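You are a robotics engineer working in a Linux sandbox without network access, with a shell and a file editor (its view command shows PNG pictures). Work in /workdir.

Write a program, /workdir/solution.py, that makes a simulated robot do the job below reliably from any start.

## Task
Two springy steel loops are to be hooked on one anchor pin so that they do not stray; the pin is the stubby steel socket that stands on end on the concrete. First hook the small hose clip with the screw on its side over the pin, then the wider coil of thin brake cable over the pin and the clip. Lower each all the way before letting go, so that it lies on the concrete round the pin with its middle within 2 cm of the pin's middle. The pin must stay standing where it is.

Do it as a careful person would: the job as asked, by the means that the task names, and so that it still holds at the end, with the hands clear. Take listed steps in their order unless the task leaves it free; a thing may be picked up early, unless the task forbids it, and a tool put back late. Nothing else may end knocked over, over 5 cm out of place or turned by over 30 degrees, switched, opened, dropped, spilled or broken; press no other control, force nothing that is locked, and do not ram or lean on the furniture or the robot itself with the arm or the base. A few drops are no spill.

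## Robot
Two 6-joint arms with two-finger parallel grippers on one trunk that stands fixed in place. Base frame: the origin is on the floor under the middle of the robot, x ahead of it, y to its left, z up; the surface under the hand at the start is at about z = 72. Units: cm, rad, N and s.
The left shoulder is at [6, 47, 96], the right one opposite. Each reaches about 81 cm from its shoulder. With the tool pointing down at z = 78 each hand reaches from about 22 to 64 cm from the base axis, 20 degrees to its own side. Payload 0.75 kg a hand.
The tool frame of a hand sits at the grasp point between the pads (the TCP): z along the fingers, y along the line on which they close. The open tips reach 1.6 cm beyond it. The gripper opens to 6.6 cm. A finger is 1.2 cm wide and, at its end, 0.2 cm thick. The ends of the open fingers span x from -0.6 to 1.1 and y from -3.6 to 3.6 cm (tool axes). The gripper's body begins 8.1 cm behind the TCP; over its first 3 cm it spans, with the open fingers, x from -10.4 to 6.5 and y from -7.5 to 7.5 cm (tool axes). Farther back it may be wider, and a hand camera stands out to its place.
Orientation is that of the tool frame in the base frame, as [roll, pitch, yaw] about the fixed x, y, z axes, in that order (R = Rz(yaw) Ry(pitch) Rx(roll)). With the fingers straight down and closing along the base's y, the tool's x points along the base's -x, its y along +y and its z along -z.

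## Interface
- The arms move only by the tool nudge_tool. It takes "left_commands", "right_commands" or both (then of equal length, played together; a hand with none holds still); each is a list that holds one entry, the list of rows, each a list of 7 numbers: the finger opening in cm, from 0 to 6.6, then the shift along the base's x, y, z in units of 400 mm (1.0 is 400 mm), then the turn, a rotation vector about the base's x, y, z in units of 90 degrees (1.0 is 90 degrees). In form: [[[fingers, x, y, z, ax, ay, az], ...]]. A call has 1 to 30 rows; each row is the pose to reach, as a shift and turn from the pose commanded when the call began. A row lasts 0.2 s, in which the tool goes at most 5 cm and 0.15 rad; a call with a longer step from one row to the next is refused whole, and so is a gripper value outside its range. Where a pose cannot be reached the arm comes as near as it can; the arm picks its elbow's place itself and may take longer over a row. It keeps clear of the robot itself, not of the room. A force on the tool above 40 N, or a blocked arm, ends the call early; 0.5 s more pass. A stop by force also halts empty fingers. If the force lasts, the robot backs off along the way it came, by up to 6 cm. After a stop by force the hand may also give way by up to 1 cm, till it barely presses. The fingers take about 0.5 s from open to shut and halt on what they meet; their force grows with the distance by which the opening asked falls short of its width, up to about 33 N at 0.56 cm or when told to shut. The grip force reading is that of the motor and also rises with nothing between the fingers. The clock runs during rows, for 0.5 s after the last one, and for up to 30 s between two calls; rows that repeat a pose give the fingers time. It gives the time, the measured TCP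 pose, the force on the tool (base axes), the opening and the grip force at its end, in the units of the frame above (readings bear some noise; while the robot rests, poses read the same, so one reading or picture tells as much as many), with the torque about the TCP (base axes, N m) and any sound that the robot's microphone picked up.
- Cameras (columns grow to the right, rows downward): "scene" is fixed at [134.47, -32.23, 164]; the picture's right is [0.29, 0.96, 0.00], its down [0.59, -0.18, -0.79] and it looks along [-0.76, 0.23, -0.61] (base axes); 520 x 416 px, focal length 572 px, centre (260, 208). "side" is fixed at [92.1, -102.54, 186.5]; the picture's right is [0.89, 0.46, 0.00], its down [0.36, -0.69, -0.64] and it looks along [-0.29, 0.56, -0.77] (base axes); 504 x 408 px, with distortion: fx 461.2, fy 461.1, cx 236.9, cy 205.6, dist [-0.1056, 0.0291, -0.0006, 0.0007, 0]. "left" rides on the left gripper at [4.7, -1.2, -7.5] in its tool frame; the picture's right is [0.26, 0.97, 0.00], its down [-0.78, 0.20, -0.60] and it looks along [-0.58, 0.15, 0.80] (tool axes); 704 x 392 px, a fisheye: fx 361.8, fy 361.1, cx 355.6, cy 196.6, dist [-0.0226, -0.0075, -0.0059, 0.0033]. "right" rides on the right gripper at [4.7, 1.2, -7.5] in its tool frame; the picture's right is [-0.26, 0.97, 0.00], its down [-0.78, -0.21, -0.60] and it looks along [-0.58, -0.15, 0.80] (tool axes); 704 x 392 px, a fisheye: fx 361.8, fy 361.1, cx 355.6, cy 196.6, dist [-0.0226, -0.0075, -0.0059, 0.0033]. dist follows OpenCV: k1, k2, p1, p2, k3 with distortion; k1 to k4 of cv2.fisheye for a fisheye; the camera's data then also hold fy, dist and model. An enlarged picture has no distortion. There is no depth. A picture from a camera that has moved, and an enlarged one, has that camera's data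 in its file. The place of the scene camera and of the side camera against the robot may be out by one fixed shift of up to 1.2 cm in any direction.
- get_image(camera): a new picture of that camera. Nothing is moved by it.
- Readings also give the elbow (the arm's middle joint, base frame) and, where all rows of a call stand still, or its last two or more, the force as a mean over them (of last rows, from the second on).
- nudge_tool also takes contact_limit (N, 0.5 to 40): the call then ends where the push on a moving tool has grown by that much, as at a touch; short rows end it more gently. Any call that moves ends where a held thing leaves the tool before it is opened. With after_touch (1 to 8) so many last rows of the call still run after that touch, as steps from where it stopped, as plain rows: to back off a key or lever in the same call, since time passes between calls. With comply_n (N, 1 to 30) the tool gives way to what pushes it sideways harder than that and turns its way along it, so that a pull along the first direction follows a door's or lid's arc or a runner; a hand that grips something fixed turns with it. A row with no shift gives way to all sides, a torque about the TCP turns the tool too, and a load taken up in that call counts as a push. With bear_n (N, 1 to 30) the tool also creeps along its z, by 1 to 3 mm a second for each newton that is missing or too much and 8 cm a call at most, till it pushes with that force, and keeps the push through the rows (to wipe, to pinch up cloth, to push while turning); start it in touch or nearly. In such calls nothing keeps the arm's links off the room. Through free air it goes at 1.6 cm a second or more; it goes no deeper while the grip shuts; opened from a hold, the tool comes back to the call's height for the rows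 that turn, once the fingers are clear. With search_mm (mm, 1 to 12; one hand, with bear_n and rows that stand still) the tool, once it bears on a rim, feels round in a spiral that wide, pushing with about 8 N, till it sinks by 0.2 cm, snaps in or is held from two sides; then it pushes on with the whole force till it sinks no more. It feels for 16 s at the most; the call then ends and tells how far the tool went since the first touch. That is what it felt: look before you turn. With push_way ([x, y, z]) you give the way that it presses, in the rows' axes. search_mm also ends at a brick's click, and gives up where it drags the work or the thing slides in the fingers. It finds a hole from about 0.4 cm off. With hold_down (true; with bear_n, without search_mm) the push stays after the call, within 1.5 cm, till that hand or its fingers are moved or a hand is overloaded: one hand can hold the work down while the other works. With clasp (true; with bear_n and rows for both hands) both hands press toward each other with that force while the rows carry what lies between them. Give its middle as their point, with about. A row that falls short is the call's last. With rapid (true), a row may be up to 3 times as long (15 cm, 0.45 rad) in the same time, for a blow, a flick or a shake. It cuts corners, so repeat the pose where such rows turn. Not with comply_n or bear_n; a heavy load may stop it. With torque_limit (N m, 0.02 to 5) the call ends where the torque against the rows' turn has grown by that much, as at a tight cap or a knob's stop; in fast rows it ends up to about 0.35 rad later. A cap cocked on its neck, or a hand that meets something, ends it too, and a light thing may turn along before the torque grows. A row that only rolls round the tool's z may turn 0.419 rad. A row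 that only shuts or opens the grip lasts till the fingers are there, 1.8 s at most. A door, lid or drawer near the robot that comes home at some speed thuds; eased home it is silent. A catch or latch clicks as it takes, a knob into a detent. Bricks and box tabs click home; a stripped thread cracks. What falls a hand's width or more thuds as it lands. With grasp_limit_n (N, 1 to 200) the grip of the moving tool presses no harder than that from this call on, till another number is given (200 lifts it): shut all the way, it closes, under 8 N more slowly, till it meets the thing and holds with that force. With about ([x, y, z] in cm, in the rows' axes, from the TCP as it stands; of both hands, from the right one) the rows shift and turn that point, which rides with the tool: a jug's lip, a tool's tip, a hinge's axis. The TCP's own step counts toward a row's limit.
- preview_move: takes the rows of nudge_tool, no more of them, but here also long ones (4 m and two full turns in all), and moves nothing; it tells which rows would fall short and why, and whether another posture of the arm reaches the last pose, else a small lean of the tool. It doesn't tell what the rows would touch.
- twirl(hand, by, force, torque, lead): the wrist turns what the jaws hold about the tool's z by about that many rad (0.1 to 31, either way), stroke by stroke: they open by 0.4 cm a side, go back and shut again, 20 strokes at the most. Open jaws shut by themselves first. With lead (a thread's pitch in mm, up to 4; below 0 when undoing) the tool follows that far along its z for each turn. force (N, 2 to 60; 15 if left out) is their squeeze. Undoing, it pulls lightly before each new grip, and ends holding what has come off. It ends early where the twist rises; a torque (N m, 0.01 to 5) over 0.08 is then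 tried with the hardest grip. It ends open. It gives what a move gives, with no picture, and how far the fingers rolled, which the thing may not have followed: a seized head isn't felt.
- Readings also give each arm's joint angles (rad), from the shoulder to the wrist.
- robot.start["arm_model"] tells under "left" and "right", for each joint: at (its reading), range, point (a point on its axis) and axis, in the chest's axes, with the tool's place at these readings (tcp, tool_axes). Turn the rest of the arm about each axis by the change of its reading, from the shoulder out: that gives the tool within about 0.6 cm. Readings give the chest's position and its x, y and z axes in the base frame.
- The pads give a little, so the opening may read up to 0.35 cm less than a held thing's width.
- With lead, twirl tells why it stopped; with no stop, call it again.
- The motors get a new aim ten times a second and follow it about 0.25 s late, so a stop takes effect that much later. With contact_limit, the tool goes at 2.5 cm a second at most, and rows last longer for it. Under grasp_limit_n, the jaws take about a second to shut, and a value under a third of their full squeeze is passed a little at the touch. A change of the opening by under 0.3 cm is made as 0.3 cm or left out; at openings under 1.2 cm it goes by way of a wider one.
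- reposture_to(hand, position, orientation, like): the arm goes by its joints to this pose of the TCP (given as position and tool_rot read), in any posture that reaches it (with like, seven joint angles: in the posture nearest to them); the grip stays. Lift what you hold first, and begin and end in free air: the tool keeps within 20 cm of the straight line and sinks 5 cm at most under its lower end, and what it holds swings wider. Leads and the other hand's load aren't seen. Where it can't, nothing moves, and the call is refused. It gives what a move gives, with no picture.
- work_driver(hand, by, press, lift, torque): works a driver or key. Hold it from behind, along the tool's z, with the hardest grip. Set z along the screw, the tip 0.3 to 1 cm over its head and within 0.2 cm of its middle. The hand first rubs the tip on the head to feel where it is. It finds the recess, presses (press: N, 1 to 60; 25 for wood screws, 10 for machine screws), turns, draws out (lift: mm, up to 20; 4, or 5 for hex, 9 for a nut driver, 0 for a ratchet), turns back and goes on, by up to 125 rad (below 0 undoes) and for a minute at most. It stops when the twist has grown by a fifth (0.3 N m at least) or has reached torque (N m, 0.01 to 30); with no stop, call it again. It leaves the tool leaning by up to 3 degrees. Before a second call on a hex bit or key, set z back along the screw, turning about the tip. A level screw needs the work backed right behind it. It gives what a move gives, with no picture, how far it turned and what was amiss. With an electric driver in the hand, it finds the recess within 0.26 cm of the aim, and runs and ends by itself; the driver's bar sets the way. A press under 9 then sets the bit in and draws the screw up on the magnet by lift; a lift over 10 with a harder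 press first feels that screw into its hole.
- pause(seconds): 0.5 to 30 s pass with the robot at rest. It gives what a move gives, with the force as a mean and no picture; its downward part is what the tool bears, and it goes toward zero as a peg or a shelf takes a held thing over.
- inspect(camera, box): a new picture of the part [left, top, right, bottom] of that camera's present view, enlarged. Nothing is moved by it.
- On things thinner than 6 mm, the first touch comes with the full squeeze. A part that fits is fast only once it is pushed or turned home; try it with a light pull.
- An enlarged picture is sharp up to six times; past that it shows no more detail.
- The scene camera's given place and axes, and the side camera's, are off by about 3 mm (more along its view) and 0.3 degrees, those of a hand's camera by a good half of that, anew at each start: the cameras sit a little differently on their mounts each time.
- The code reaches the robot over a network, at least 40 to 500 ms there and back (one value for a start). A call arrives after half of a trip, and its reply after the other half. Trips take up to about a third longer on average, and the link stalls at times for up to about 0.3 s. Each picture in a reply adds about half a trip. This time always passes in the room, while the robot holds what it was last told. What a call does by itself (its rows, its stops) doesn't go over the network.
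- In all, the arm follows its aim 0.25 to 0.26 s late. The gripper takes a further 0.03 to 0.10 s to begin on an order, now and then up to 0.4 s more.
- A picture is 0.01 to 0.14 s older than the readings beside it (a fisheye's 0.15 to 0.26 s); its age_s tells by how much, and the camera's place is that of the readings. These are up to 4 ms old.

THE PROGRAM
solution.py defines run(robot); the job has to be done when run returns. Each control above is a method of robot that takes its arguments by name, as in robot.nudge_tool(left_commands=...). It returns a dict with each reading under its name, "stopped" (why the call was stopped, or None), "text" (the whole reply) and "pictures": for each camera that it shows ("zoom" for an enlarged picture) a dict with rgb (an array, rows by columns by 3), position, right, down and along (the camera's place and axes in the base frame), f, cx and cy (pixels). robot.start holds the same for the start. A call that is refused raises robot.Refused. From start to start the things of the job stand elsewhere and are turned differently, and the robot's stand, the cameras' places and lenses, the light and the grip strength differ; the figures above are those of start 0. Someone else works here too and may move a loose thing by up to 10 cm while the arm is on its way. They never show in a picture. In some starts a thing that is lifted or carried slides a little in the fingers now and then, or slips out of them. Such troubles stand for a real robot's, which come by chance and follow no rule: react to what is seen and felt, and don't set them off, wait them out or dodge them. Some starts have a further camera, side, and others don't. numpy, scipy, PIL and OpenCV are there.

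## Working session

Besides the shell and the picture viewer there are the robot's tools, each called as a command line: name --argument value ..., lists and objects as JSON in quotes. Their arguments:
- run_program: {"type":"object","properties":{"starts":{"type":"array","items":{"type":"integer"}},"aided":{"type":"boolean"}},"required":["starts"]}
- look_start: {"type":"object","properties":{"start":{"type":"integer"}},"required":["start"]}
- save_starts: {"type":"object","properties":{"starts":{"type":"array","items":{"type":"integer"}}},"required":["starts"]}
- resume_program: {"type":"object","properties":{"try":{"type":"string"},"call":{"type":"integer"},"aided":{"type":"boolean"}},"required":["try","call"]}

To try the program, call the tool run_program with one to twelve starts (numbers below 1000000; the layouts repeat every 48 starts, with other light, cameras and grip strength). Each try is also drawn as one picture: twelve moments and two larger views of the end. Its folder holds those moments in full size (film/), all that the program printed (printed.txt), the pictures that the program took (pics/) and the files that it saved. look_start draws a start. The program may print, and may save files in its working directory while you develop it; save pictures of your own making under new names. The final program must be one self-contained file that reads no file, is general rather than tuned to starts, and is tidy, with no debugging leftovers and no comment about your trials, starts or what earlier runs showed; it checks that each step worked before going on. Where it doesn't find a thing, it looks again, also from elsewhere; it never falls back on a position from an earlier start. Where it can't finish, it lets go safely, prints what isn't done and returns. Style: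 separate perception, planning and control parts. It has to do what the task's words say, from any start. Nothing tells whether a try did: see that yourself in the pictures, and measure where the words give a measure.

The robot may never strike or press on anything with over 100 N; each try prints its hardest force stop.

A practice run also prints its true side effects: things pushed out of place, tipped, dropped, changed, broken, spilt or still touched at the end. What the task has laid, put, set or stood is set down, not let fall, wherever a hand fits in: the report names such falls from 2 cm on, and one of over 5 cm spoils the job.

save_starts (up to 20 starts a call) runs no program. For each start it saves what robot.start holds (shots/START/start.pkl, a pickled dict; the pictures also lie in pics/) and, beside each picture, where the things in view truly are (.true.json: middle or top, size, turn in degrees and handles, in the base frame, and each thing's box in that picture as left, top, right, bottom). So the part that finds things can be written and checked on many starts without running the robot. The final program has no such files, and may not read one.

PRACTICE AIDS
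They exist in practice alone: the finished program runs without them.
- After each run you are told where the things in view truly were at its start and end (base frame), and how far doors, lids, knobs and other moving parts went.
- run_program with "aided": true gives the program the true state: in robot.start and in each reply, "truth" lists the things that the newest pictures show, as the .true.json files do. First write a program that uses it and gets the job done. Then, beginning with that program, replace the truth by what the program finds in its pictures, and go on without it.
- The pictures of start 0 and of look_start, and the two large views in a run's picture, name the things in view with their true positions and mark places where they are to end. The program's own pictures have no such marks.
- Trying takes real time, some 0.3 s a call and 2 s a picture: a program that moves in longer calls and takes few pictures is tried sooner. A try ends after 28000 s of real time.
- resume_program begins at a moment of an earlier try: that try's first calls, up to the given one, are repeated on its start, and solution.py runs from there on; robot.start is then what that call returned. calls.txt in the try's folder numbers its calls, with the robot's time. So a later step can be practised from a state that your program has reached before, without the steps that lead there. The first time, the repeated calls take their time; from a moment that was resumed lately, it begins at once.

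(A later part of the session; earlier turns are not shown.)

```bash
cd /workdir; sed -n 800,1300p dev/main.py; cat dev/tail.py; cat dev/mk.sh
```

```text
        back = -(1.5 + 4 * np.tan(stance.lean)) * heading(stance.yaw)
        arm.opening = shape.opening
        arm.travel(stance.pose(ring.place).shifted(back + 8 * UP))
        arm.move(stance.pose(ring.place).shifted(back + 4.2 * UP), 1.0)
        ring = recognise(arm.view(ring.place, shape.radius + 2.5), shape, Guess(ring.place, 1.5, 0.6, 0.09))
        if ring is None or apart(ring.place, self.plan.ring.place) > 2.8:
            raise Trouble(f"the {shape.name} is no longer where it was")

        stance = self.leaned(stance, ring.place)
        if shape is CLIP:
            stance = replace(stance, aside=across_clip(ring, stance.yaw)[0])
        arm.reach(stance.pose(ring.place).shifted(3.6 * UP), tolerance=0.3)
        arm.reach(stance.pose(ring.place).shifted(1.9 * UP), tolerance=0.3)
        ring = recognise(arm.view(ring.place, shape.radius + 1.2), shape, Guess(ring.place, 0.5, 0.4, 0.09))
        if ring is None:
            raise Trouble(f"the {shape.name} is not under the hand")
        grip = stance.pose(ring.place)
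        arm.reach(grip.shifted(1.5 * UP))
        arm.move(grip.shifted(0.5 * UP), 0.5, learn=False)
        if arm.touch(grip) > 0.85:
            raise Trouble(f"a finger came down on something beside the {shape.name}")

        arm.fingers(0, grasp_limit_n=shape.squeeze)
        self.taken_at = Pose(arm.pose.position, grip.frame)
        if not self.holding():
            raise Trouble(f"the fingers missed the {shape.name}")
        self.held = Sighting(shape, (ring.place - grip.position) @ grip.frame, grip.frame.T)
        self.plan.drop = replace(self.plan.drop, lean=stance.lean)
        arm.move(self.taken_at.shifted((self.CARRY - 1) * UP), 0.7)
        self.check_hold()

    def check_hold(self):
        """Feel and see that the ring is still in the fingers, and note how it sits there."""
        pose, shape = self.arm.pose, self.shape
        if not self.holding():
            raise Trouble(f"the {shape.name} has slipped out")
        place = pose.position + pose.frame @ self.held.place
        view = self.arm.view(place, shape.radius + 1.5)
        ring = recognise(view, shape, Guess(place, 0.7, 0.5, 0.12)) or recognise(view, shape, Guess(place, 1.2, 1, 0.35))
        if ring is None:
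            raise Trouble(f"the {shape.name} is not seen in the fingers")
        self.held = Sighting(shape, (ring.place - pose.position) @ pose.frame, pose.frame.T @ ring.frame)

    def pose_for(self, place, up=UP):
        """The tool's pose at which the ring rests at a place, on concrete whose normal seems to be up."""
        frame = self.leaned(self.plan.drop, place).frame
        level = turn_onto(up, UP) @ frame
        underside = self.held.place + circle(self.shape.radius, 0, 24)[0] @ self.held.frame.T
        lowest = min((underside @ level.T)[:, 2].min(), (level @ TIP)[2])
        middle = level @ (self.held.place + self.held.axis * self.shape.height / 2)
        return Pose(place + self.plan.drop.offset - flat(middle) - lowest * UP, frame)

    def carry(self):
        """Bring the ring near its goal, but not yet over the pin."""
        arm, plan = self.arm, self.plan
        ground = self.taken_at.position[2] - replace(plan.pick, lean=plan.drop.lean).pose(plan.ring.place).position[2]
        plan.goal = plan.goal + ground * UP
        over = self.pose_for(plan.goal).shifted(self.CARRY * UP)
        way = flat(plan.ring.place - plan.goal)
        share = min(1.0, (self.shape.radius + 4) / max(np.linalg.norm(way), 0.1)) if plan.on_pin else 0.0
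        lifted = Pose(flat(arm.pose.position) + over.position[2] * UP, self.taken_at.frame)
        arm.move(lifted, 0.7)
        arm.reach(over.path_to(lifted, [share])[0], 1.5, 0.4)

    def see_pin(self, place, wide):
        view = self.arm.view(place + 2 * UP, 2.2 + wide)
        return recognise(view, PIN, Guess(place, wide, 0.5))

    def hook(self):
        arm, yaw, pin = self.arm, self.plan.drop.yaw, None
        over = self.pose_for(self.plan.goal).shifted(self.CARRY * UP - self.plan.drop.offset)
        sight = over.frame @ (self.held.place - arm.camera)
        through = flat(sight) / sight[2] * (self.CARRY + self.shape.height / 2 - PIN.height)
        for ahead, aside in ((0, 0), (-1.3, 0), (1.1, 0), (0, 1.4), (0, -1.4), (-3, 0), (-7, 0)):
            arm.reach(over.shifted(through + ahead * heading(yaw) + aside * heading(yaw + np.pi / 2)), 0.8, 0.4)
            pin = self.see_pin(self.plan.goal, 1.4)
            if pin:
                break
        else:
            raise Trouble("the pin is no longer where it was")

        self.check_hold()
        arm.reach(self.pose_for(pin.place, pin.axis).shifted(3.6 * UP), 0.6)
        pin = self.see_pin(pin.place, 0.4) or pin
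        self.check_hold()
        rest = self.pose_for(pin.place, pin.axis)
        arm.reach(rest.shifted(3.3 * UP), 0.5)
        self.set_down(rest)

    def set_down(self, rest, insist=False):
        arm = self.arm
        for height in (1.8, 0.7):
            arm.move(rest.shifted(height * UP), 0.5, learn=height > 1)
            if not insist and np.linalg.norm(arm.pose.position - rest.position - height * UP) > 0.7:
                raise Trouble(f"the {self.shape.name} is held up on its way down")
        if arm.touch(rest) > 0.8 and not insist:
            raise Trouble(f"the {self.shape.name} rests on something")
        if not self.holding():
            raise Trouble(f"the {self.shape.name} has slipped out")
        self.let_go()

    def let_go(self):
        self.arm.fingers(max(1.4, self.arm.width + self.shape.release))
        self.arm.rise(7)

    def back_out(self):
        """Put a ring that is still held back where it was taken, and lift the hand clear."""
        if self.holding():
            try:
                self.arm.rise(self.CARRY)
                self.arm.reach(self.taken_at.shifted(self.CARRY * UP), 1.0, 0.4)
                self.set_down(self.taken_at, insist=True)
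            except Trouble:
                pass
        if self.holding():
            self.let_go()
        self.arm.rise(7)


# ---------------------------------------------------------------------------------------- the job

class Scene:
    """What has been seen where, and the looking that keeps it up to date."""

    def __init__(self, arms):
        self.arms = arms
        self.things = {}  # the last sighting of each shape
        self.fresh = set()  # shapes that have been seen since anything was touched
        self.tiles = {}  # wide pictures taken since then

    def stale(self):
        self.fresh.clear()
        self.tiles.clear()

    def others(self, shape):
        return [thing for thing in self.things.values() if thing.shape is not shape]

    def take(self, side):
        """One arm, with the other out of its way."""
        for arm in self.arms.values():
            if arm.side != side:
                arm.park()
        return self.arms[side]

    def face(self, place, distance, swing):
        """Bring the nearer hand's camera to look at a place; None where it cannot."""
        arm = min(self.arms.values(), key=lambda arm: apart(place, arm.chain.shoulder))
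        pose = viewpoint(arm.chain, arm.camera, flat(place) + SURFACE * UP, distance, swing)
        if pose is None:
            return None
        self.take(arm.side).rise(6)
        arm.opening = 6.6
        arm.travel(pose)
        return arm

    def look_closely(self, shape, place, swing):
        """Look for a thing at a place, and for those that were last seen next to it."""
        arm = self.face(place, 20, swing)
        if arm is None:
            return False

        def sight(shape, place):
            place = flat(place) + SURFACE * UP
            return recognise(arm.view(place + UP, shape.radius + 3.5), shape, Guess(place, 2, 1))

        thing = sight(shape, place)
        if thing is None:
            return False
        level = turn_onto(thing.axis, UP)
        near = [sight(other.shape, other.place) for other in self.others(shape) if apart(other.place, place) < 8]
        for seen in filter(None, [thing] + near):
            place = arm.pose.position + level @ (seen.place - arm.pose.position)
            self.things[seen.shape] = replace(seen, place=flat(place) + SURFACE * UP, frame=level @ seen.frame)
            self.fresh.add(seen.shape)
        return True

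    def search(self, shape, spot, swing, least):
        """Take a wide picture of a spot, and follow up what might be the thing."""
        key = (*spot, swing)
        if key not in self.tiles:
            arm = self.face(spot, 34, swing)
            self.tiles[key] = arm and arm.view(spot, 12)
        leads = find(self.tiles[key], shape, Guess(spot, 8, 1.2)) if self.tiles[key] else []
        return any(self.look_closely(shape, lead.place, swing) for lead in leads[:2] if lead.merit > least)

    def locate(self, shape):
        if shape in self.fresh:
            return self.things[shape]
        last = self.things.get(shape)
        if last and self.look_closely(shape, last.place, 0.0):
            return self.things[shape]
        if last:
            self.tiles.clear()
        for swing, shift, share in ((0.0, 0, 1.0), (0.5, 7, 0.8), (-0.5, -7, 0.65)):
            spots = search_spots(shift)
            if last:
                spots = sorted(spots + [last.place], key=lambda spot: apart(spot, last.place))
            else:
                spots.sort(key=lambda spot: ((*spot, swing) not in self.tiles, spot[0] > 55, spot[1] < 0))
            if any(self.search(shape, spot, swing, share * shape.faint) for spot in spots):
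                return self.things[shape]
        raise LookupError(f"the {shape.name} was not found")


def hook_rings(arms, lowered):
    """Hook the rings in their order. Those that have been set down round the pin are kept in lowered."""
    scene = Scene(arms)
    chains = {side: arm.chain for side, arm in arms.items()}
    for shape in (PIN, CLIP, COIL):
        scene.locate(shape)
    for _ in range(14):
        pin = scene.locate(PIN)
        for shape in (CLIP, COIL):
            ring = scene.locate(shape)
            beneath = [scene.things[CLIP]] if shape is COIL else []
            if shape not in lowered or not lies_round(ring, scene.things[PIN], beneath):
                break
        else:
            return
        lowered.discard(shape)
        pin = scene.things[PIN]
        plan = plan_transfer(chains, ring, pin, scene.others(shape))
        transfer = Transfer(scene.take(plan.side), plan, pin)
        try:
            transfer.run()
            ring.place = flat(plan.goal + plan.drop.offset) + SURFACE * UP
            if plan.on_pin:
                lowered.add(shape)
        except Trouble as trouble:
            print(f"Trying the {shape.name} again: {trouble}")
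            if transfer.held and transfer.arm.opening == 0:
                pose = transfer.arm.pose
                ring.place = flat(pose.position + pose.frame @ transfer.held.place) + SURFACE * UP
        scene.stale()
    raise Trouble("too many attempts")


def run(robot):
    arms = {side: Arm(robot, side) for side in ("left", "right")}
    lowered = set()
    try:
        for arm in arms.values():
            arm.begin()
        hook_rings(arms, lowered)
        print("Both loops lie round the pin.")
    except (Trouble, LookupError, robot.Refused) as trouble:
        missing = " and ".join(shape.name for shape in (CLIP, COIL) if shape not in lowered)
        print(f"Not done: {trouble}. Not hooked: {missing or 'nothing, but the result is unchecked'}.")
    for arm in arms.values():
        try:
            arm.park()
        except (Trouble, robot.Refused) as trouble:
            print(f"The {arm.side} hand could not be parked: {trouble}")


# ======== development logging ========
import pickle as _pk, builtins as _b, time as _t
np.set_printoptions(precision=2, suppress=True, linewidth=220)
_f = open('notes.txt', 'w'); _T = {}; _S = {'n': 0, 'k': 0}; _fits = []
_NAMES = {'hose clip': 'hose clip', 'coil of brake cable': 'coiled brake cable', 'pin': 'socket'}
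def _log(*a): _f.write('%3d ' % _S['n'] + ' '.join(map(str, a)) + '\n'); _f.flush()
def print(*a): _log('PRINT', *a); _b.print(*a)
class _Robot:
    def __init__(s, r): s.r = r; s.start = r.start; s.Refused = r.Refused
    def __getattr__(s, n):
        def call(**k):
            _S['n'] += 1; rep = getattr(s.r, n)(**k)
            for t in rep.get('truth') or []:
                if 'centre' in t: _T[t['name']] = t
            if rep.get('stopped'): _log('STOPPED', rep['stopped'])
            for l in rep['text'].split('\n'):
                if 'out of reach' in l or 'sound' in l or 'heard' in l: _log('TEXT', l)
            if 'left_position' in rep: _S['last'] = rep
            return rep
        return call
_vi = View.__init__
def _init(s, p): _vi(s, p); s.pic = p; s.n = _S['n']
View.__init__ = _init
_find = find
def find(view, shape, guess):
    F = _find(view, shape, guess); t = _T.get(_NAMES[shape.name]); tr = ''
    if t and F: tr = 'true err %s tilt %s' % (F[0].place + F[0].axis * t['size'][2] / 2 - t['centre'], t['tilt'])
    _log('  find', shape.name, 'g', guess.place, guess.wide, '->', [round(float(s.merit), 2) for s in F], *((F[0].place - guess.place, np.degrees(F[0].axis[:2]).round()) if F else ()), tr)
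    im = (255 * (view.pic['rgb'][..., ::-1] / 255.) ** 0.7).astype(np.uint8).copy()
    for s, col in zip(F[::-1], [(255, 0, 0), (255, 0, 0), (0, 255, 0) if F and F[0].merit > shape.sure else (0, 0, 255)][-len(F):]):
        for u in view.project(s.place + shape.outline((view.position - s.place) @ s.frame)[0] @ s.frame.T)[::2]:
            if np.abs(u).max() < 3000: cv2.circle(im, (int(u[0]), int(u[1])), 2, col, -1)
    cv2.putText(im, '%d %s %.2f' % (view.n, shape.name[:4], F[0].merit if F else 0), (5, 36), 0, 1.3, (0, 255, 255), 3)
    _S['k'] += 1; cv2.imwrite('fit%03d.jpg' % _S['k'], im)
    _fits.append(dict(n=view.n, shape=shape.name, guess=vars(guess), pic=view.pic, truth=t, merit=F[0].merit if F else 0, place=F[0].place if F else None))
    return F
_mv = Arm.move
def _move(s, goal, step=2.0, learn=True):
    try: _mv(s, goal, step, learn)
    finally:
        r = _S['last']; _log(s.side[0], 'to', goal.position, 'err', s.pose.position - goal.position, np.degrees(turn_between(goal.frame, s.pose.frame)).round(1), 'q', s.joints[[1, 3, 5]], 'F', r[s.side + '_wrist_force'], 'w', s.width)
Arm.move = _move
def _wrap(c, n):
    f = getattr(c, n)
    def g(s, *a, **k):
        _log('>', n, *[getattr(x, 'name', '') for x in a]); r = f(s, *a, **k)
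        if n == 'touch': _log('  touch', round(r, 2))
        if n == 'fingers': _log('  width', s.width, _S['last'][s.side + '_gripper_force'])
        if n == 'check_hold': _log('  held', s.held.place, np.degrees((s.arm.pose.frame @ s.held.axis)[:2]).round())
        return r
    setattr(c, n, g)
for _c, _ns in ((Arm, 'touch fingers begin'), (Transfer, 'pick carry hook set_down back_out check_hold'), (Scene, 'look_closely')):
    for _n in _ns.split(): _wrap(_c, _n)
_pt = plan_transfer
def plan_transfer(*a, **k):
    p = _pt(*a, **k); _log('PLAN', p.ring.shape.name, p.side, 'pin' if p.on_pin else 'RELAY', p.goal, 'lean', np.degrees(p.pick.lean).round(), 'yaws', np.degrees([p.pick.yaw, p.drop.yaw]).round(), 'aside', round(p.pick.aside, 2), 'off', p.drop.offset, 'cost', round(p.cost, 1), 'screw', np.degrees(p.ring.screw).round()); return p
_lr = lies_round
def lies_round(ring, pin, others):
    r = _lr(ring, pin, others); _log('CHECK', ring.shape.name, r, ring.place - pin.place, 'gap', [round(posts_gap(ring.posts(), o.posts()), 2) for o in others]); return r
_run = run
def run(robot):
    t = _t.time()
    try: _run(_Robot(robot))
    finally: _log('END real %.0f' % (_t.time() - t)); _pk.dump(_fits, open('fits.pkl', 'wb'))
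#!/bin/bash
cd /workdir; cat dev/main.py dev/tail.py > solution.py; python -c "import ast;ast.parse(open('solution.py').read())"
```

```bash
cd /workdir; dev/mk.sh
```

```text
(no output)
```

run_program --starts '[45,0,12,13,37,16]' --aided true

```text
start 45: the program ran to its end; ended at 227 s after 101 calls; force stops 0; side effects: none; picture: runs/010_start45/film.png
truly, at the start (base frame, cm): hose clip middle [44.3, 26.6, 72.6], turned 48.0 degrees; concrete work stage top [60.0, 12.0, 72.0], turned -90.0 degrees; coiled brake cable middle [34.4, -4.6, 72.2], turned -17.0 degrees; socket middle [57.9, -0.7, 73.4], turned -90.0 degrees; screwdriver middle [65.8, 21.1, 72.8], turned -152.0 degrees; pliers handle middle [62.7, -16.4, 72.5], turned to 0.0 degrees (shut 0.0, open 28.0); black pliers middle [62.5, -17.5, 72.5], turned 10.0 degrees; pliers handle middle [61.8, -22.0, 72.6], turned to 0.0 degrees (shut 0.0, open 28.0); red pliers middle [62.3, -24.2, 72.6], turned 2.0 degrees; 13 mm spanner middle [59.1, -29.0, 72.3], turned -177.0 degrees; steel pin middle [67.9, 5.1, 72.3], turned -177.0 degrees; 22 mm washer middle [71.2, 25.4, 72.1], turned -90.0 degrees
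truly, at the end (base frame, cm): hose clip middle [58.4, -0.9, 72.6], turned 67.0 degrees; concrete work stage top [60.0, 12.0, 72.0], turned -90.0 degrees; coiled brake cable middle [58.7, -0.4, 72.2], turned -118.0 degrees; open tin middle [28.0, -49.0, 75.7], turned -90.0 degrees; 13 mm spanner middle [59.1, -29.0, 72.3], turned -177.0 degrees; pedal middle [36.3, -64.1, 73.0], turned -10.0 degrees; red pliers middle [62.3, -24.2, 72.6], turned 2.0 degrees; pliers handle middle [61.8, -22.0, 72.6], turned to 0.0 degrees (shut 0.0, open 28.0); pedal platform middle [36.0, -65.4, 73.0], turned to 0.0 degrees (shut 0.0, open 360.0); screwdriver middle [65.8, 21.1, 72.8], turned -152.0 degrees; black pliers middle [62.5, -17.5, 72.5], turned 10.0 degrees; pliers handle middle [62.7, -16.4, 72.5], turned to 0.0 degrees (shut 0.0, open 28.0); grease jar middle [67.6, -49.5, 77.3], turned -90.0 degrees
truly, parts that move: pliers handle turns from 0 (shut) to 28 (open) degrees: 0 at the start, 0 to 0 on the way, 0 at the end; pliers handle turns from 0 (shut) to 28 (open) degrees: 0 at the start, 0 to 0 on the way, 0 at the end; pedal platform turns from 0 (shut) to 360 (open) degrees: 0 at the start, 0 to 0 on the way, 0 at the end; pliers handle turns from 0 (shut) to 28 (open) degrees: 0 at the start, 0 to 0 on the way, 0 at the end
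Both loops lie round the pin.

start 0: the program ran to its end; ended at 300 s after 155 calls; force stops 0; side effects: none; picture: runs/010_start0/film.png
truly, at the start (base frame, cm): hose clip middle [42.7, 18.5, 72.6], turned 149.0 degrees; concrete work stage top [60.0, 7.0, 72.0], turned -90.0 degrees; coiled brake cable middle [38.3, -19.8, 72.2], turned 21.0 degrees; socket middle [50.4, 8.8, 73.4], turned -90.0 degrees; pliers handle middle [62.7, -21.4, 72.5], turned to 0.0 degrees (shut 0.0, open 28.0); black pliers middle [62.5, -22.5, 72.5], turned 10.0 degrees; pliers handle middle [61.8, -27.0, 72.6], turned to 0.0 degrees (shut 0.0, open 28.0); red pliers middle [62.3, -29.2, 72.6], turned 2.0 degrees; 13 mm spanner middle [59.1, -34.0, 72.3], turned -177.0 degrees; steel pin middle [67.9, 0.1, 72.3], turned -177.0 degrees; screwdriver middle [65.8, 16.0, 72.8], turned -152.0 degrees; open tin middle [28.0, -54.0, 75.7], turned -90.0 degrees
truly, at the end (base frame, cm): hose clip middle [50.3, 9.0, 72.6], turned -149.0 degrees; concrete work stage top [60.0, 7.0, 72.0], turned -90.0 degrees; coiled brake cable middle [50.1, 8.7, 72.2], turned -9.0 degrees; open tin middle [28.0, -54.0, 75.7], turned -90.0 degrees; 13 mm spanner middle [59.1, -34.0, 72.3], turned -177.0 degrees; socket middle [50.4, 8.8, 73.4], turned -90.0 degrees; red pliers middle [62.3, -29.2, 72.6], turned 2.0 degrees; pliers handle middle [61.8, -27.0, 72.6], turned to 0.0 degrees (shut 0.0, open 28.0); black pliers middle [62.5, -22.5, 72.5], turned 10.0 degrees; pliers handle middle [62.7, -21.4, 72.5], turned to 0.0 degrees (shut 0.0, open 28.0); pedal middle [36.3, -69.1, 73.0], turned -10.0 degrees; screwdriver middle [65.8, 16.0, 72.8], turned -152.0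 degrees; pedal platform middle [36.0, -70.4, 73.0], turned to 0.0 degrees (shut 0.0, open 360.0)
truly, parts that move: pliers handle turns from 0 (shut) to 28 (open) degrees: 0 at the start, 0 to 0 on the way, 0 at the end; pliers handle turns from 0 (shut) to 28 (open) degrees: 0 at the start, 0 to 0 on the way, 0 at the end; pedal platform turns from 0 (shut) to 360 (open) degrees: 0 at the start, 0 to 0 on the way, 0 at the end; pliers handle turns from 0 (shut) to 28 (open) degrees: 0 at the start, 0 to 0 on the way, 0 at the end
Trying the coil of brake cable again: stopped in row 6 (left hand): the held thing left the tool; the commanded pose is now the measured one
Both loops lie round the pin.

start 12: the program crashed; ended at 151 s after 73 calls; force stops 1, the hardest at 40 N; side effects: cable coil is still touched; picture: runs/010_start12/film.png
truly, at the start (base frame, cm): hose clip middle [54.1, 20.8, 72.6], turned 150.0 degrees; concrete work stage top [60.0, 17.0, 72.0], turned -90.0 degrees; coiled brake cable middle [41.9, -13.1, 72.2], turned -41.0 degrees; socket middle [51.7, 5.3, 73.4], turned -90.0 degrees; screwdriver middle [65.8, 26.1, 72.8], turned -152.0 degrees; 13 mm spanner middle [59.1, -24.0, 72.3], turned -177.0 degrees; pliers handle middle [61.8, -17.0, 72.6], turned to 0.0 degrees (shut 0.0, open 28.0); pliers handle middle [62.7, -11.4, 72.5], turned to 0.0 degrees (shut 0.0, open 28.0); red pliers middle [62.3, -19.2, 72.6], turned 2.0 degrees; black pliers middle [62.5, -12.5, 72.5], turned 10.0 degrees; 22 mm washer middle [71.2, 30.4, 72.1], turned -90.0 degrees; steel pin middle [67.9, 10.1, 72.3], turned -177.0 degrees; open tin middle [28.0, -44.0, 75.7], turned -90.0 degrees; 10 mm spanner middle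 [73.0, 17.8, 72.3], turned 152.0 degrees; freewheel middle [74.8, -20.9, 73.9], turned -80.0 degrees; crank dust cap middle [75.0, 20.0, 72.4], turned -90.0 degrees
truly, at the end (base frame, cm): hose clip middle [51.5, 5.2, 72.6], turned -155.0 degrees; concrete work stage top [60.0, 17.0, 72.0], turned -90.0 degrees; coiled brake cable middle [42.0, -12.7, 77.1], turned -44.0 degrees; socket middle [51.7, 5.3, 73.4], turned -90.0 degrees; pliers handle middle [62.7, -11.4, 72.5], turned to 0.0 degrees (shut 0.0, open 28.0); black pliers middle [62.5, -12.5, 72.5], turned 10.0 degrees; pliers handle middle [61.8, -17.0, 72.6], turned to 0.0 degrees (shut 0.0, open 28.0); 13 mm spanner middle [59.1, -24.0, 72.3], turned -177.0 degrees; red pliers middle [62.3, -19.2, 72.6], turned 2.0 degrees; steel pin middle [67.9, 10.1, 72.3], turned -177.0 degrees; freewheel middle [74.8, -20.9, 73.9], turned -80.0 degrees; socket wrench middle [75.3, 2.8, 73.0], turned -168.0 degrees; steel pipe middle [79.7, -3.4, 73.2], turned -157.0 degrees; open tin middle [28.0, -44.0, 75.7], turned -90.0 degrees; screwdriver middle [65.8, 26.1, 72.8], turned -152.0 degrees; crank dust cap middle [74.2, 13.4, 72.4], turned -90.0 degrees
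truly, parts that move: pliers handle turns from 0 (shut) to 28 (open) degrees: 0 at the start, 0 to 0 on the way, 0 at the end; pliers handle turns from 0 (shut) to 28 (open) degrees: 0 at the start, 0 to 0 on the way, 0 at the end; pedal platform turns from 0 (shut) to 360 (open) degrees: 0 at the start, 0 to 0 on the way, 0 at the end; pliers handle turns from 0 (shut) to 28 (open) degrees: 0 at the start, 0 to 0 on the way, 0 at the end
Traceback (most recent call last):
  File "solution.py", line 776, in run
    self.pick()
    ~~~~~~~~~^^
  File "solution.py", line 1100, in g
    _log('>', n, *[getattr(x, 'name', '') for x in a]); r = f(s, *a, **k)
                                                            ~^^^^^^^^^^^^
  File "solution.py", line 822, in pick
    arm.fingers(0, grasp_limit_n=shape.squeeze)
    ~~~~~~~~~~~^^^^^^^^^^^^^^^^^^^^^^^^^^^^^^^^
  File "solution.py", line 1100, in g
    _log('>', n, *[getattr(x, 'name', '') for x in a]); r = f(s, *a, **k)
                                                            ~^^^^^^^^^^^^
  File "solution.py", line 742, in fingers
    self.send([self.aim] * 4, **options)
    ~~~~~~~~~^^^^^^^^^^^^^^^^^^^^^^^^^^^
  File "solution.py", line 674, in send
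    raise Stopped(reply["stopped"])
<run_path>.Stopped: stopped in row 1 (right hand): the force on the tool passed its limit at 40 N (the readings are from after the stop); the commanded pose is now the measured one

During handling of the above exception, another exception occurred:

Traceback (most recent call last):
  File "solution.py", line 1117, in run
    try: _run(_Robot(robot))
         ~~~~^^^^^^^^^^^^^^^
  File "solution.py", line 1043, in run
    hook_rings(arms, lowered)
    ~~~~~~~~~~^^^^^^^^^^^^^^^
  File "solution.py", line 1024, in hook_rings
    transfer.run()
    ~~~~~~~~~~~~^^
  File "solution.py", line 783, in run
    self.back_out()
    ~~~~~~~~~~~~~^^
  File "solution.py", line 1100, in g
    _log('>', n, *[getattr(x, 'name', '') for x in a]); r = f(s, *a, **k)
                                                            ~^^^^^^^^^^^^
  File "solution.py", line 910, in back_out
    self.arm.reach(self.taken_at.shifted(self.CARRY * UP), 1.0, 0.4)
                   ^^^^^^^^^^^^^^^^^^^^^
AttributeError: 'NoneType' object has no attribute 'shifted'

start 13: the program ran to its end; ended at 319 s after 162 calls; force stops 0; side effects: none; picture: runs/010_start13/film.png
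truly, at the start (base frame, cm): hose clip middle [37.4, 4.6, 72.6], turned 88.0 degrees; concrete work stage top [60.0, 12.0, 72.0], turned -90.0 degrees; coiled brake cable middle [34.2, -11.5, 72.2], turned -126.0 degrees; socket middle [36.2, -1.4, 73.4], turned -90.0 degrees; open tin middle [28.0, -49.0, 75.7], turned -90.0 degrees; 13 mm spanner middle [59.1, -29.0, 72.3], turned -177.0 degrees; red pliers middle [62.3, -24.2, 72.6], turned 2.0 degrees; pliers handle middle [61.8, -22.0, 72.6], turned to 0.0 degrees (shut 0.0, open 28.0); black pliers middle [62.5, -17.5, 72.5], turned 10.0 degrees; pliers handle middle [62.7, -16.4, 72.5], turned to 0.0 degrees (shut 0.0, open 28.0); pedal middle [36.3, -64.1, 73.0], turned -10.0 degrees; grease jar middle [67.6, -49.5, 77.3], turned -90.0 degrees; screwdriver middle [65.8, 21.0, 72.8], turned -152.0 degrees; freewheel middle [74.8, -25.9, 73.9], turned -80.0 degrees; pedal platform middle [36.0, -65.4, 73.0], turned to 0.0 degrees (shut 0.0, open 360.0); claw hammer middle [74.0, -37.0, 73.2], turned -35.0 degrees
truly, at the end (base frame, cm): hose clip middle [36.8, -1.4, 72.6], turned 123.0 degrees; concrete work stage top [60.0, 12.0, 72.0], turned -90.0 degrees; coiled brake cable middle [37.2, -1.5, 72.2], turned -168.0 degrees; open tin middle [28.0, -49.0, 75.7], turned -90.0 degrees; 13 mm spanner middle [59.1, -29.0, 72.3], turned -177.0 degrees; socket middle [36.2, -1.4, 73.4], turned -90.0 degrees; pedal middle [36.3, -64.1, 73.0], turned -10.0 degrees; red pliers middle [62.3, -24.2, 72.6], turned 2.0 degrees; pliers handle middle [61.8, -22.0, 72.6], turned to 0.0 degrees (shut 0.0, open 28.0); pedal platform middle [36.0, -65.4, 73.0], turned to 0.0 degrees (shut 0.0, open 360.0); screwdriver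 middle [65.8, 21.0, 72.8], turned -152.0 degrees; black pliers middle [62.5, -17.5, 72.5], turned 10.0 degrees; pliers handle middle [62.7, -16.4, 72.5], turned to 0.0 degrees (shut 0.0, open 28.0); grease jar middle [67.6, -49.5, 77.3], turned -90.0 degrees
truly, parts that move: pliers handle turns from 0 (shut) to 28 (open) degrees: 0 at the start, 0 to 0 on the way, 0 at the end; pliers handle turns from 0 (shut) to 28 (open) degrees: 0 at the start, 0 to 0 on the way, 0 at the end; pedal platform turns from 0 (shut) to 360 (open) degrees: 0 at the start, 0 to 0 on the way, 0 at the end; pliers handle turns from 0 (shut) to 28 (open) degrees: 0 at the start, 0 to 0 on the way, 0 at the end
Trying the hose clip again: stopped in row 2 (left hand): the held thing left the tool; the commanded pose is now the measured one
Trying the coil of brake cable again: stopped in row 9 (right hand): the held thing left the tool; the commanded pose is now the measured one
Both loops lie round the pin.

start 37: the program ran to its end; ended at 380 s after 210 calls; force stops 0; side effects: none; picture: runs/010_start37/film.png
truly, at the start (base frame, cm): hose clip middle [57.8, 7.3, 72.6], turned 156.0 degrees; concrete work stage top [65.0, 12.0, 72.0], turned -90.0 degrees; coiled brake cable middle [35.6, -10.7, 72.2], turned -43.0 degrees; socket middle [56.3, -2.2, 73.4], turned -90.0 degrees; 13 mm spanner middle [64.1, -29.0, 72.3], turned -177.0 degrees; pliers handle middle [66.8, -22.0, 72.6], turned to 0.0 degrees (shut 0.0, open 28.0); pliers handle middle [67.7, -16.4, 72.5], turned to 0.0 degrees (shut 0.0, open 28.0); black pliers middle [67.5, -17.5, 72.5], turned 10.0 degrees; red pliers middle [67.3, -24.2, 72.6], turned 2.0 degrees; screwdriver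 middle [70.8, 21.0, 72.8], turned -152.0 degrees; open tin middle [33.0, -49.0, 75.7], turned -90.0 degrees; steel pin middle [72.9, 5.1, 72.3], turned -177.0 degrees
truly, at the end (base frame, cm): hose clip middle [56.0, -2.2, 72.6], turned 177.0 degrees; concrete work stage top [65.0, 12.0, 72.0], turned -90.0 degrees; coiled brake cable middle [55.7, -1.9, 72.2], turned 28.0 degrees; open tin middle [33.0, -49.0, 75.7], turned -90.0 degrees; pedal middle [41.3, -64.1, 73.0], turned -10.0 degrees; 13 mm spanner middle [64.1, -29.0, 72.3], turned -177.0 degrees; pedal platform middle [41.0, -65.4, 73.0], turned to 0.0 degrees (shut 0.0, open 360.0); red pliers middle [67.3, -24.2, 72.6], turned 2.0 degrees; pliers handle middle [66.8, -22.0, 72.6], turned to 0.0 degrees (shut 0.0, open 28.0); screwdriver middle [70.8, 21.0, 72.8], turned -152.0 degrees; socket middle [56.5, -2.4, 73.4], turned -90.0 degrees
truly, parts that move: pliers handle turns from 0 (shut) to 28 (open) degrees: 0 at the start, 0 to 0 on the way, 0 at the end; pliers handle turns from 0 (shut) to 28 (open) degrees: 0 at the start, 0 to 0 on the way, 0 at the end; pedal platform turns from 0 (shut) to 360 (open) degrees: 0 at the start, 0 to 0 on the way, 0 at the end; pliers handle turns from 0 (shut) to 28 (open) degrees: 0 at the start, 0 to 0 on the way, 0 at the end
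Trying the hose clip again: the hose clip is held up on its way down
Trying the coil of brake cable again: the coil of brake cable is held up on its way down
Both loops lie round the pin.

start 16: the program ran to its end; ended at 519 s after 304 calls; force stops 0; side effects: none; picture: runs/010_start16/film.png
truly, at the start (base frame, cm): hose clip middle [35.7, 11.9, 72.6], turned -126.0 degrees; concrete work stage top [60.0, 2.0, 72.0], turned -90.0 degrees; coiled brake cable middle [53.4, -16.1, 72.2], turned -27.0 degrees; socket middle [54.2, -5.2, 73.4], turned -90.0 degrees; pliers handle middle [61.8, -32.0, 72.6], turned to 0.0 degrees (shut 0.0, open 28.0); pliers handle middle [62.7, -26.4, 72.5], turned to 0.0 degrees (shut 0.0, open 28.0); 13 mm spanner middle [59.1, -39.0, 72.3], turned -177.0 degrees; black pliers middle [62.5, -27.5, 72.5], turned 10.0 degrees; red pliers middle [62.3, -34.2, 72.6], turned 2.0 degrees; screwdriver middle [65.8, 11.1, 72.8], turned -152.0 degrees; open tin middle [28.0, -59.0, 75.7], turned -90.0 degrees; steel pin middle [67.9, -4.9, 72.3], turned -177.0 degrees; freewheel middle [74.8, -35.9, 73.9], turned -80.0 degrees
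truly, at the end (base frame, cm): hose clip middle [54.2, -4.7, 72.6], turned -140.0 degrees; concrete work stage top [60.0, 2.0, 72.0], turned -90.0 degrees; coiled brake cable middle [54.3, -4.7, 72.2], turned 52.0 degrees; open tin middle [28.0, -59.0, 75.7], turned -90.0 degrees; 13 mm spanner middle [59.1, -39.0, 72.3], turned -177.0 degrees; pliers handle middle [61.8, -32.0, 72.6], turned to 0.0 degrees (shut 0.0, open 28.0); red pliers middle [62.3, -34.2, 72.6], turned 2.0 degrees; black pliers middle [62.5, -27.5, 72.5], turned 10.0 degrees; pliers handle middle [62.7, -26.4, 72.5], turned to 0.0 degrees (shut 0.0, open 28.0); socket middle [54.2, -5.2, 73.4], turned -90.0 degrees; grease brush middle [33.8, 69.8, 72.6], turned -6.0 degrees; screwdriver middle [65.8, 11.1, 72.8], turned -152.0 degrees
truly, parts that move: pliers handle turns from 0 (shut) to 28 (open) degrees: 0 at the start, 0 to 0 on the way, 0 at the end; pliers handle turns from 0 (shut) to 28 (open) degrees: 0 at the start, 0 to 0 on the way, 0 at the end; twist shifter turns from 0 (shut) to 100 (open) degrees: 0 at the start, 0 to 0 on the way, 0 at the end; bell lever turns from 0 (shut) to 35 (open) degrees: -0 at the start, -0 to -0 on the way, -0 at the end; rear brake lever turns from 0 (shut) to 20 (open) degrees: -0 at the start, -0 to -0 on the way, -0 at the end; pliers handle turns from 0 (shut) to 28 (open) degrees: 0 at the start, 0 to 0 on the way, 0 at the end
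Trying the hose clip again: stopped in row 1 (right hand): the held thing left the tool; the commanded pose is now the measured one
Trying the coil of brake cable again: the coil of brake cable is no longer where it was
Trying the coil of brake cable again: the coil of brake cable is held up on its way down
Trying the coil of brake cable again: stopped in row 18 (right hand): the held thing left the tool; the commanded pose is now the measured one
Trying the coil of brake cable again: the fingers missed the coil of brake cable
Trying the coil of brake cable again: the fingers missed the coil of brake cable
Trying the coil of brake cable again: stopped in row 4 (right hand): the held thing left the tool; the commanded pose is now the measured one
Both loops lie round the pin.
```

```bash
cd /workdir; grep -n -B22 -A12 STOPPED runs/010_start12/notes.txt | cut -c1-230; grep PLAN runs/010_start12/notes.txt
```

```text
85- 56 CHECK hose clip True [ 0.06 -0.5   0.  ] gap []
86- 56 > look_closely coil of brake cable  
87- 57 l to [32. 33. 95.] err [ 0.   -0.1   0.16] [-0.5 -0.2  0.3] q [-0.14  2.1   1.18] F [12.6, -8.2, -1.6] w 6.55
88- 58 r to [ 40.01 -12.77  83.07] err [-0.24  0.2  -0.27] [ 0.  -0.1  0. ] q [0.79 1.16 1.46] F [-14.4, -15.5, 1.9] w 6.6
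89- 59   find coil of brake cable g [ 41.46 -13.46  72.  ] 2 -> [0.98] [-0.21  0.16 -0.24] [ 1. -0.] true err [-0.65 -0.2  -0.24] tilt 0
90- 59 PLAN coil of brake cable right pin [51.33  5.54 72.  ] lean 35.0 yaws [-20.  81.] aside -3.98 off [-0.3  0.   0. ] cost 6.8 screw 0.0
91- 59 > pick
92- 60 r to [38.19 -7.84 81.8 ] err [-0.    0.14  0.04] [0.4 0.3 0.2] q [0.69 1.49 1.02] F [-6.1, -14.7, 4.3] w 2.44
93- 61 r to [38.19 -7.84 78.  ] err [-0.17 -0.11 -0.16] [-0.1  0.2 -0.4] q [0.77 1.5  0.97] F [-1.7, -2.4, 6.0] w 2.44
94- 62   find coil of brake cable g [ 41.46 -13.31  72.  ] 1.5 -> [0.86] [-0.2  -1.65 -0.62] [ 5. -1.] true err [-0.62 -1.87 -0.62] tilt 0
95- 63 r to [ 42.02 -11.    76.78] err [0.04 0.16 0.01] [ 0.3  0.  -0.3] q [0.77 1.53 0.88] F [0.1, 3.5, 5.0] w 2.44
96- 64 r to [ 42.02 -11.    75.08] err [ 0.01 -0.    0.04] [-0.   0.1 -0.1] q [0.81 1.53 0.86] F [-0.8, 1.3, 4.9] w 2.44
97- 65   find coil of brake cable g [ 41.26 -14.96  71.38] 0.5 -> [0.86] [0.61 0.04 0.14] [ 3. -1.] true err [-0.02 -1.83 -0.48] tilt 0
98- 66 r to [ 42.63 -10.96  74.82] err [0.22 0.17 0.19] [ 0.3 -0.   0.2] q [0.82 1.51 0.85] F [-9.1, -10.9, 6.8] w 2.44
99- 67 r to [ 42.63 -10.96  74.82] err [-0.08  0.04 -0.04] [-0.2  0.1  0.3] q [0.83 1.51 0.85] F [2.5, 1.3, 4.2] w 2.44
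100- 68 r to [ 42.63 -10.96  73.82] err [ 0.03  0.06 -0.05] [0.1 0.1 0.2] q [0.85 1.51 0.84] F [-8.2, -11.1, 7.0] w 2.44
101- 68 > touch 
102- 69 r to [ 42.63 -10.96  73.52] err [0.09 0.09 0.04] [ 0.4 -0.1  0.2] q [0.85 1.5  0.83] F [-4.1, -5.1, 7.1] w 2.44
103- 70 r to [ 42.63 -10.96  73.27] err [0.09 0.09 0.24] [ 0.2 -0.3 -0.1] q [0.86 1.5  0.84] F [-5.1, -8.6, 7.9] w 2.47
104- 71 r to [ 42.63 -10.96  73.02] err [0.11 0.13 0.46] [ 0.2 -0.3 -0.1] q [0.86 1.5  0.84] F [-6.4, -7.8, 13.2] w 2.55
105- 71   touch 0.16
106- 71 > fingers 
107: 72 STOPPED stopped in row 1 (right hand): the force on the tool passed its limit at 40 N (the readings are from after the stop); the commanded pose is now the measured one
108- 72 > back_out
109- 73 r to [ 42.84 -10.7   77.47] err [0.16 0.23 0.85] [ 1.  -0.5 -0.5] q [0.75 1.52 0.88] F [8.3, 13.8, -10.2] w 0.7
110- 73 END real 306
 19 PLAN hose clip left pin [51.29  5.47 72.  ] lean 14.0 yaws [-94. -43.] aside -0.0 off [0. 0. 0.] cost 1.7 screw 60.0
 59 PLAN coil of brake cable right pin [51.33  5.54 72.  ] lean 35.0 yaws [-20.  81.] aside -3.98 off [-0.3  0.   0. ] cost 6.8 screw 0.0
```

```bash
cd /workdir; for s in 37 16; do echo == $s; grep -E "PLAN|CHECK|PRINT|STOPPED|TEXT|  touch|  held|  width|END" runs/010_start$s/notes.txt | cut -c1-200; done
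```

```text
== 37
 17 PLAN hose clip left pin [56.91 -1.72 72.  ] lean 42.0 yaws [-78. -52.] aside -0.38 off [0. 0. 0.] cost 14.4 screw 62.0
 28   touch 0.32
 29   width 4.12 16.3
 31   held [0.76 0.21 1.86] [ 2. -4.]
 48   held [0.82 0.21 1.82] [ 3. -2.]
 51   held [0.82 0.15 1.86] [ 3. -2.]
 63   touch -0.04
 64   width 5.54 0.1
 66 PRINT Trying the hose clip again: the hose clip is held up on its way down
 73 PLAN hose clip left pin [56.64 -2.53 72.  ] lean 42.0 yaws [-77. -52.] aside -0.42 off [0. 0. 0.] cost 14.1 screw 58.0
 86   touch 0.26
 87   width 4.09 15.3
 89   held [0.9  0.17 1.87] [ 2. -3.]
105   held [0.9  0.2  1.85] [ 2. -2.]
108   held [0.91 0.14 1.84] [ 3. -2.]
117   touch 0.12
118   width 5.59 0.0
124 CHECK hose clip True [-0.56 -0.23  0.  ] gap []
126 PLAN coil of brake cable right pin [56.65 -2.54 72.  ] lean 28.0 yaws [-14.  73.] aside -3.98 off [-0.9  0.3  0. ] cost 6.0 screw 0.0
137   touch 0.02
138   width 0.69 33.4
140   held [ 0.58 -4.04  1.7 ] [-4.  1.]
145   held [ 0.81 -4.02  1.51] [2. 0.]
148   held [ 0.81 -3.98  1.48] [2. 1.]
159   touch 0.13
160   width 1.46 0.0
162 PRINT Trying the coil of brake cable again: the coil of brake cable is held up on its way down
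165 CHECK hose clip True [-0.55 -0.23  0.  ] gap []
167 PLAN coil of brake cable right pin [56.62 -2.54 72.  ] lean 28.0 yaws [-12.  73.] aside -3.98 off [-0.9  0.3  0. ] cost 6.0 screw 0.0
179   touch -0.11
180   width 0.56 33.5
182   held [ 0.3  -3.96  1.73] [-3.  1.]
187   held [ 0.34 -4.04  1.73] [ 0. -3.]
192   held [ 0.33 -4.    1.64] [-0. -3.]
203   touch -0.12
204   width 1.46 0.1
209 CHECK hose clip True [-0.55 -0.2   0.  ] gap []
209 CHECK coil of brake cable True [-0.77  0.48  0.  ] gap [np.float64(0.83)]
209 PRINT Both loops lie round the pin.
210 END real 815
== 16
 27 PLAN hose clip right pin [53.89 -4.92 72.  ] lean 24.0 yaws [63. 65.] aside -0.46 off [0. 0. 0.] cost 5.1 screw 146.0
 38   touch -0.04
 39   width 4.84 13.4
 41   held [ 0.53 -0.63  1.66] [ 1. -1.]
 43 STOPPED stopped in row 1 (right hand): the held thing left the tool; the commanded pose is now the measured one
 44 PRINT Trying the hose clip again: stopped in row 1 (right hand): the held thing left the tool; the commanded pose is now the measured one
 49 PLAN hose clip right pin [53.87 -4.98 72.  ] lean 21.0 yaws [61. 41.] aside -0.47 off [0. 0. 0.] cost 5.0 screw 160.0
 62   touch -0.06
 63   width 4.87 14.7
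 65   held [ 0.59 -0.62  1.6 ] [ 0. -2.]
 70   held [ 0.63 -0.63  1.92] [ 0. -1.]
 73   held [ 0.61 -0.61  1.92] [ 0. -1.]
 81   touch -0.11
 82   width 6.32 0.0
 86 CHECK hose clip True [0.4  0.17 0.  ] gap []
 88 PLAN coil of brake cable right pin [53.76 -4.98 72.  ] lean 18.0 yaws [ 1. 97.] aside -3.98 off [-0.3  0.3  0. ] cost 4.4 screw 0.0
 92 PRINT Trying the coil of brake cable again: the coil of brake cable is no longer where it was
 95 CHECK hose clip True [0.29 0.14 0.  ] gap []
101 PLAN coil of brake cable right pin [53.84 -4.96 72.  ] lean 21.0 yaws [-5. 97.] aside -3.98 off [-0.3  0.3  0. ] cost 4.5 screw 0.0
119   touch 0.03
120   width 0.55 32.8
122   held [ 0.37 -4.05  1.83] [-0.  1.]
129   held [ 0.4  -4.06  1.78] [ 2. -1.]
134   held [ 0.37 -4.11  1.74] [ 1. -2.]
151   touch 0.09
152   width 1.36 0.0
154 PRINT Trying the coil of brake cable again: the coil of brake cable is held up on its way down
157 CHECK hose clip True [0.29 0.13 0.  ] gap []
159 PLAN coil of brake cable right pin [53.85 -4.95 72.  ] lean 21.0 yaws [-5. 97.] aside -3.98 off [-0.3  0.3  0. ] cost 4.5 screw 0.0
171   touch 0.1
172   width 0.55 32.7
174   held [ 0.48 -4.04  1.74] [-0.  1.]
177 STOPPED stopped in row 18 (right hand): the held thing left the tool; the commanded pose is now the measured one
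178 PRINT Trying the coil of brake cable again: stopped in row 18 (right hand): the held thing left the tool; the commanded pose is now the measured one
182 CHECK hose clip True [0.29 0.18 0.  ] gap []
182 PLAN coil of brake cable right pin [53.82 -5.01 72.  ] lean 21.0 yaws [89. 97.] aside -3.98 off [-0.3  0.3  0. ] cost 4.6 screw 0.0
194   touch 0.73
195   width 0.0 24.7
196 PRINT Trying the coil of brake cable again: the fingers missed the coil of brake cable
200 CHECK hose clip True [0.27 0.16 0.  ] gap []
200 PLAN coil of brake cable right pin [53.85 -4.98 72.  ] lean 21.0 yaws [89. 97.] aside -3.98 off [-0.3  0.3  0. ] cost 4.6 screw 0.0
216   touch 0.33
217   width 0.0 24.5
218 PRINT Trying the coil of brake cable again: the fingers missed the coil of brake cable
222 CHECK hose clip True [0.29 0.16 0.  ] gap []
222 PLAN coil of brake cable right pin [53.84 -4.96 72.  ] lean 21.0 yaws [89. 97.] aside -3.98 off [-0.3  0.3  0. ] cost 4.6 screw 0.0
241   touch -1.03
242   width 0.61 33.3
244   held [ 0.53 -4.25  1.95] [-8. -1.]
249   held [ 0.53 -4.39  2.12] [-9. -3.]
252   held [ 0.49 -4.35  2.12] [-10.  -4.]
257 STOPPED stopped in row 4 (right hand): the held thing left the tool; the commanded pose is now the measured one
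258 PRINT Trying the coil of brake cable again: stopped in row 4 (right hand): the held thing left the tool; the commanded pose is now the measured one
262 CHECK hose clip True [0.22 0.2  0.  ] gap []
262 PLAN coil of brake cable right pin [53.89 -4.99 72.  ] lean 32.0 yaws [98. 97.] aside -3.98 off [-0.3  0.6  0. ] cost 6.5 screw 0.0
275   touch -0.12
276   width 0.55 33.0
278   held [ 0.32 -4.1   1.73] [-1. -3.]
283   held [ 0.39 -4.07  1.72] [-1. -3.]
287   held [ 0.35 -4.12  1.76] [-1. -4.]
297   touch -0.46
298   width 1.36 0.0
303 CHECK hose clip True [0.21 0.2  0.  ] gap []
303 CHECK coil of brake cable True [-0.11  0.57  0.  ] gap [np.float64(0.95)]
303 PRINT Both loops lie round the pin.
304 END real 1055
```

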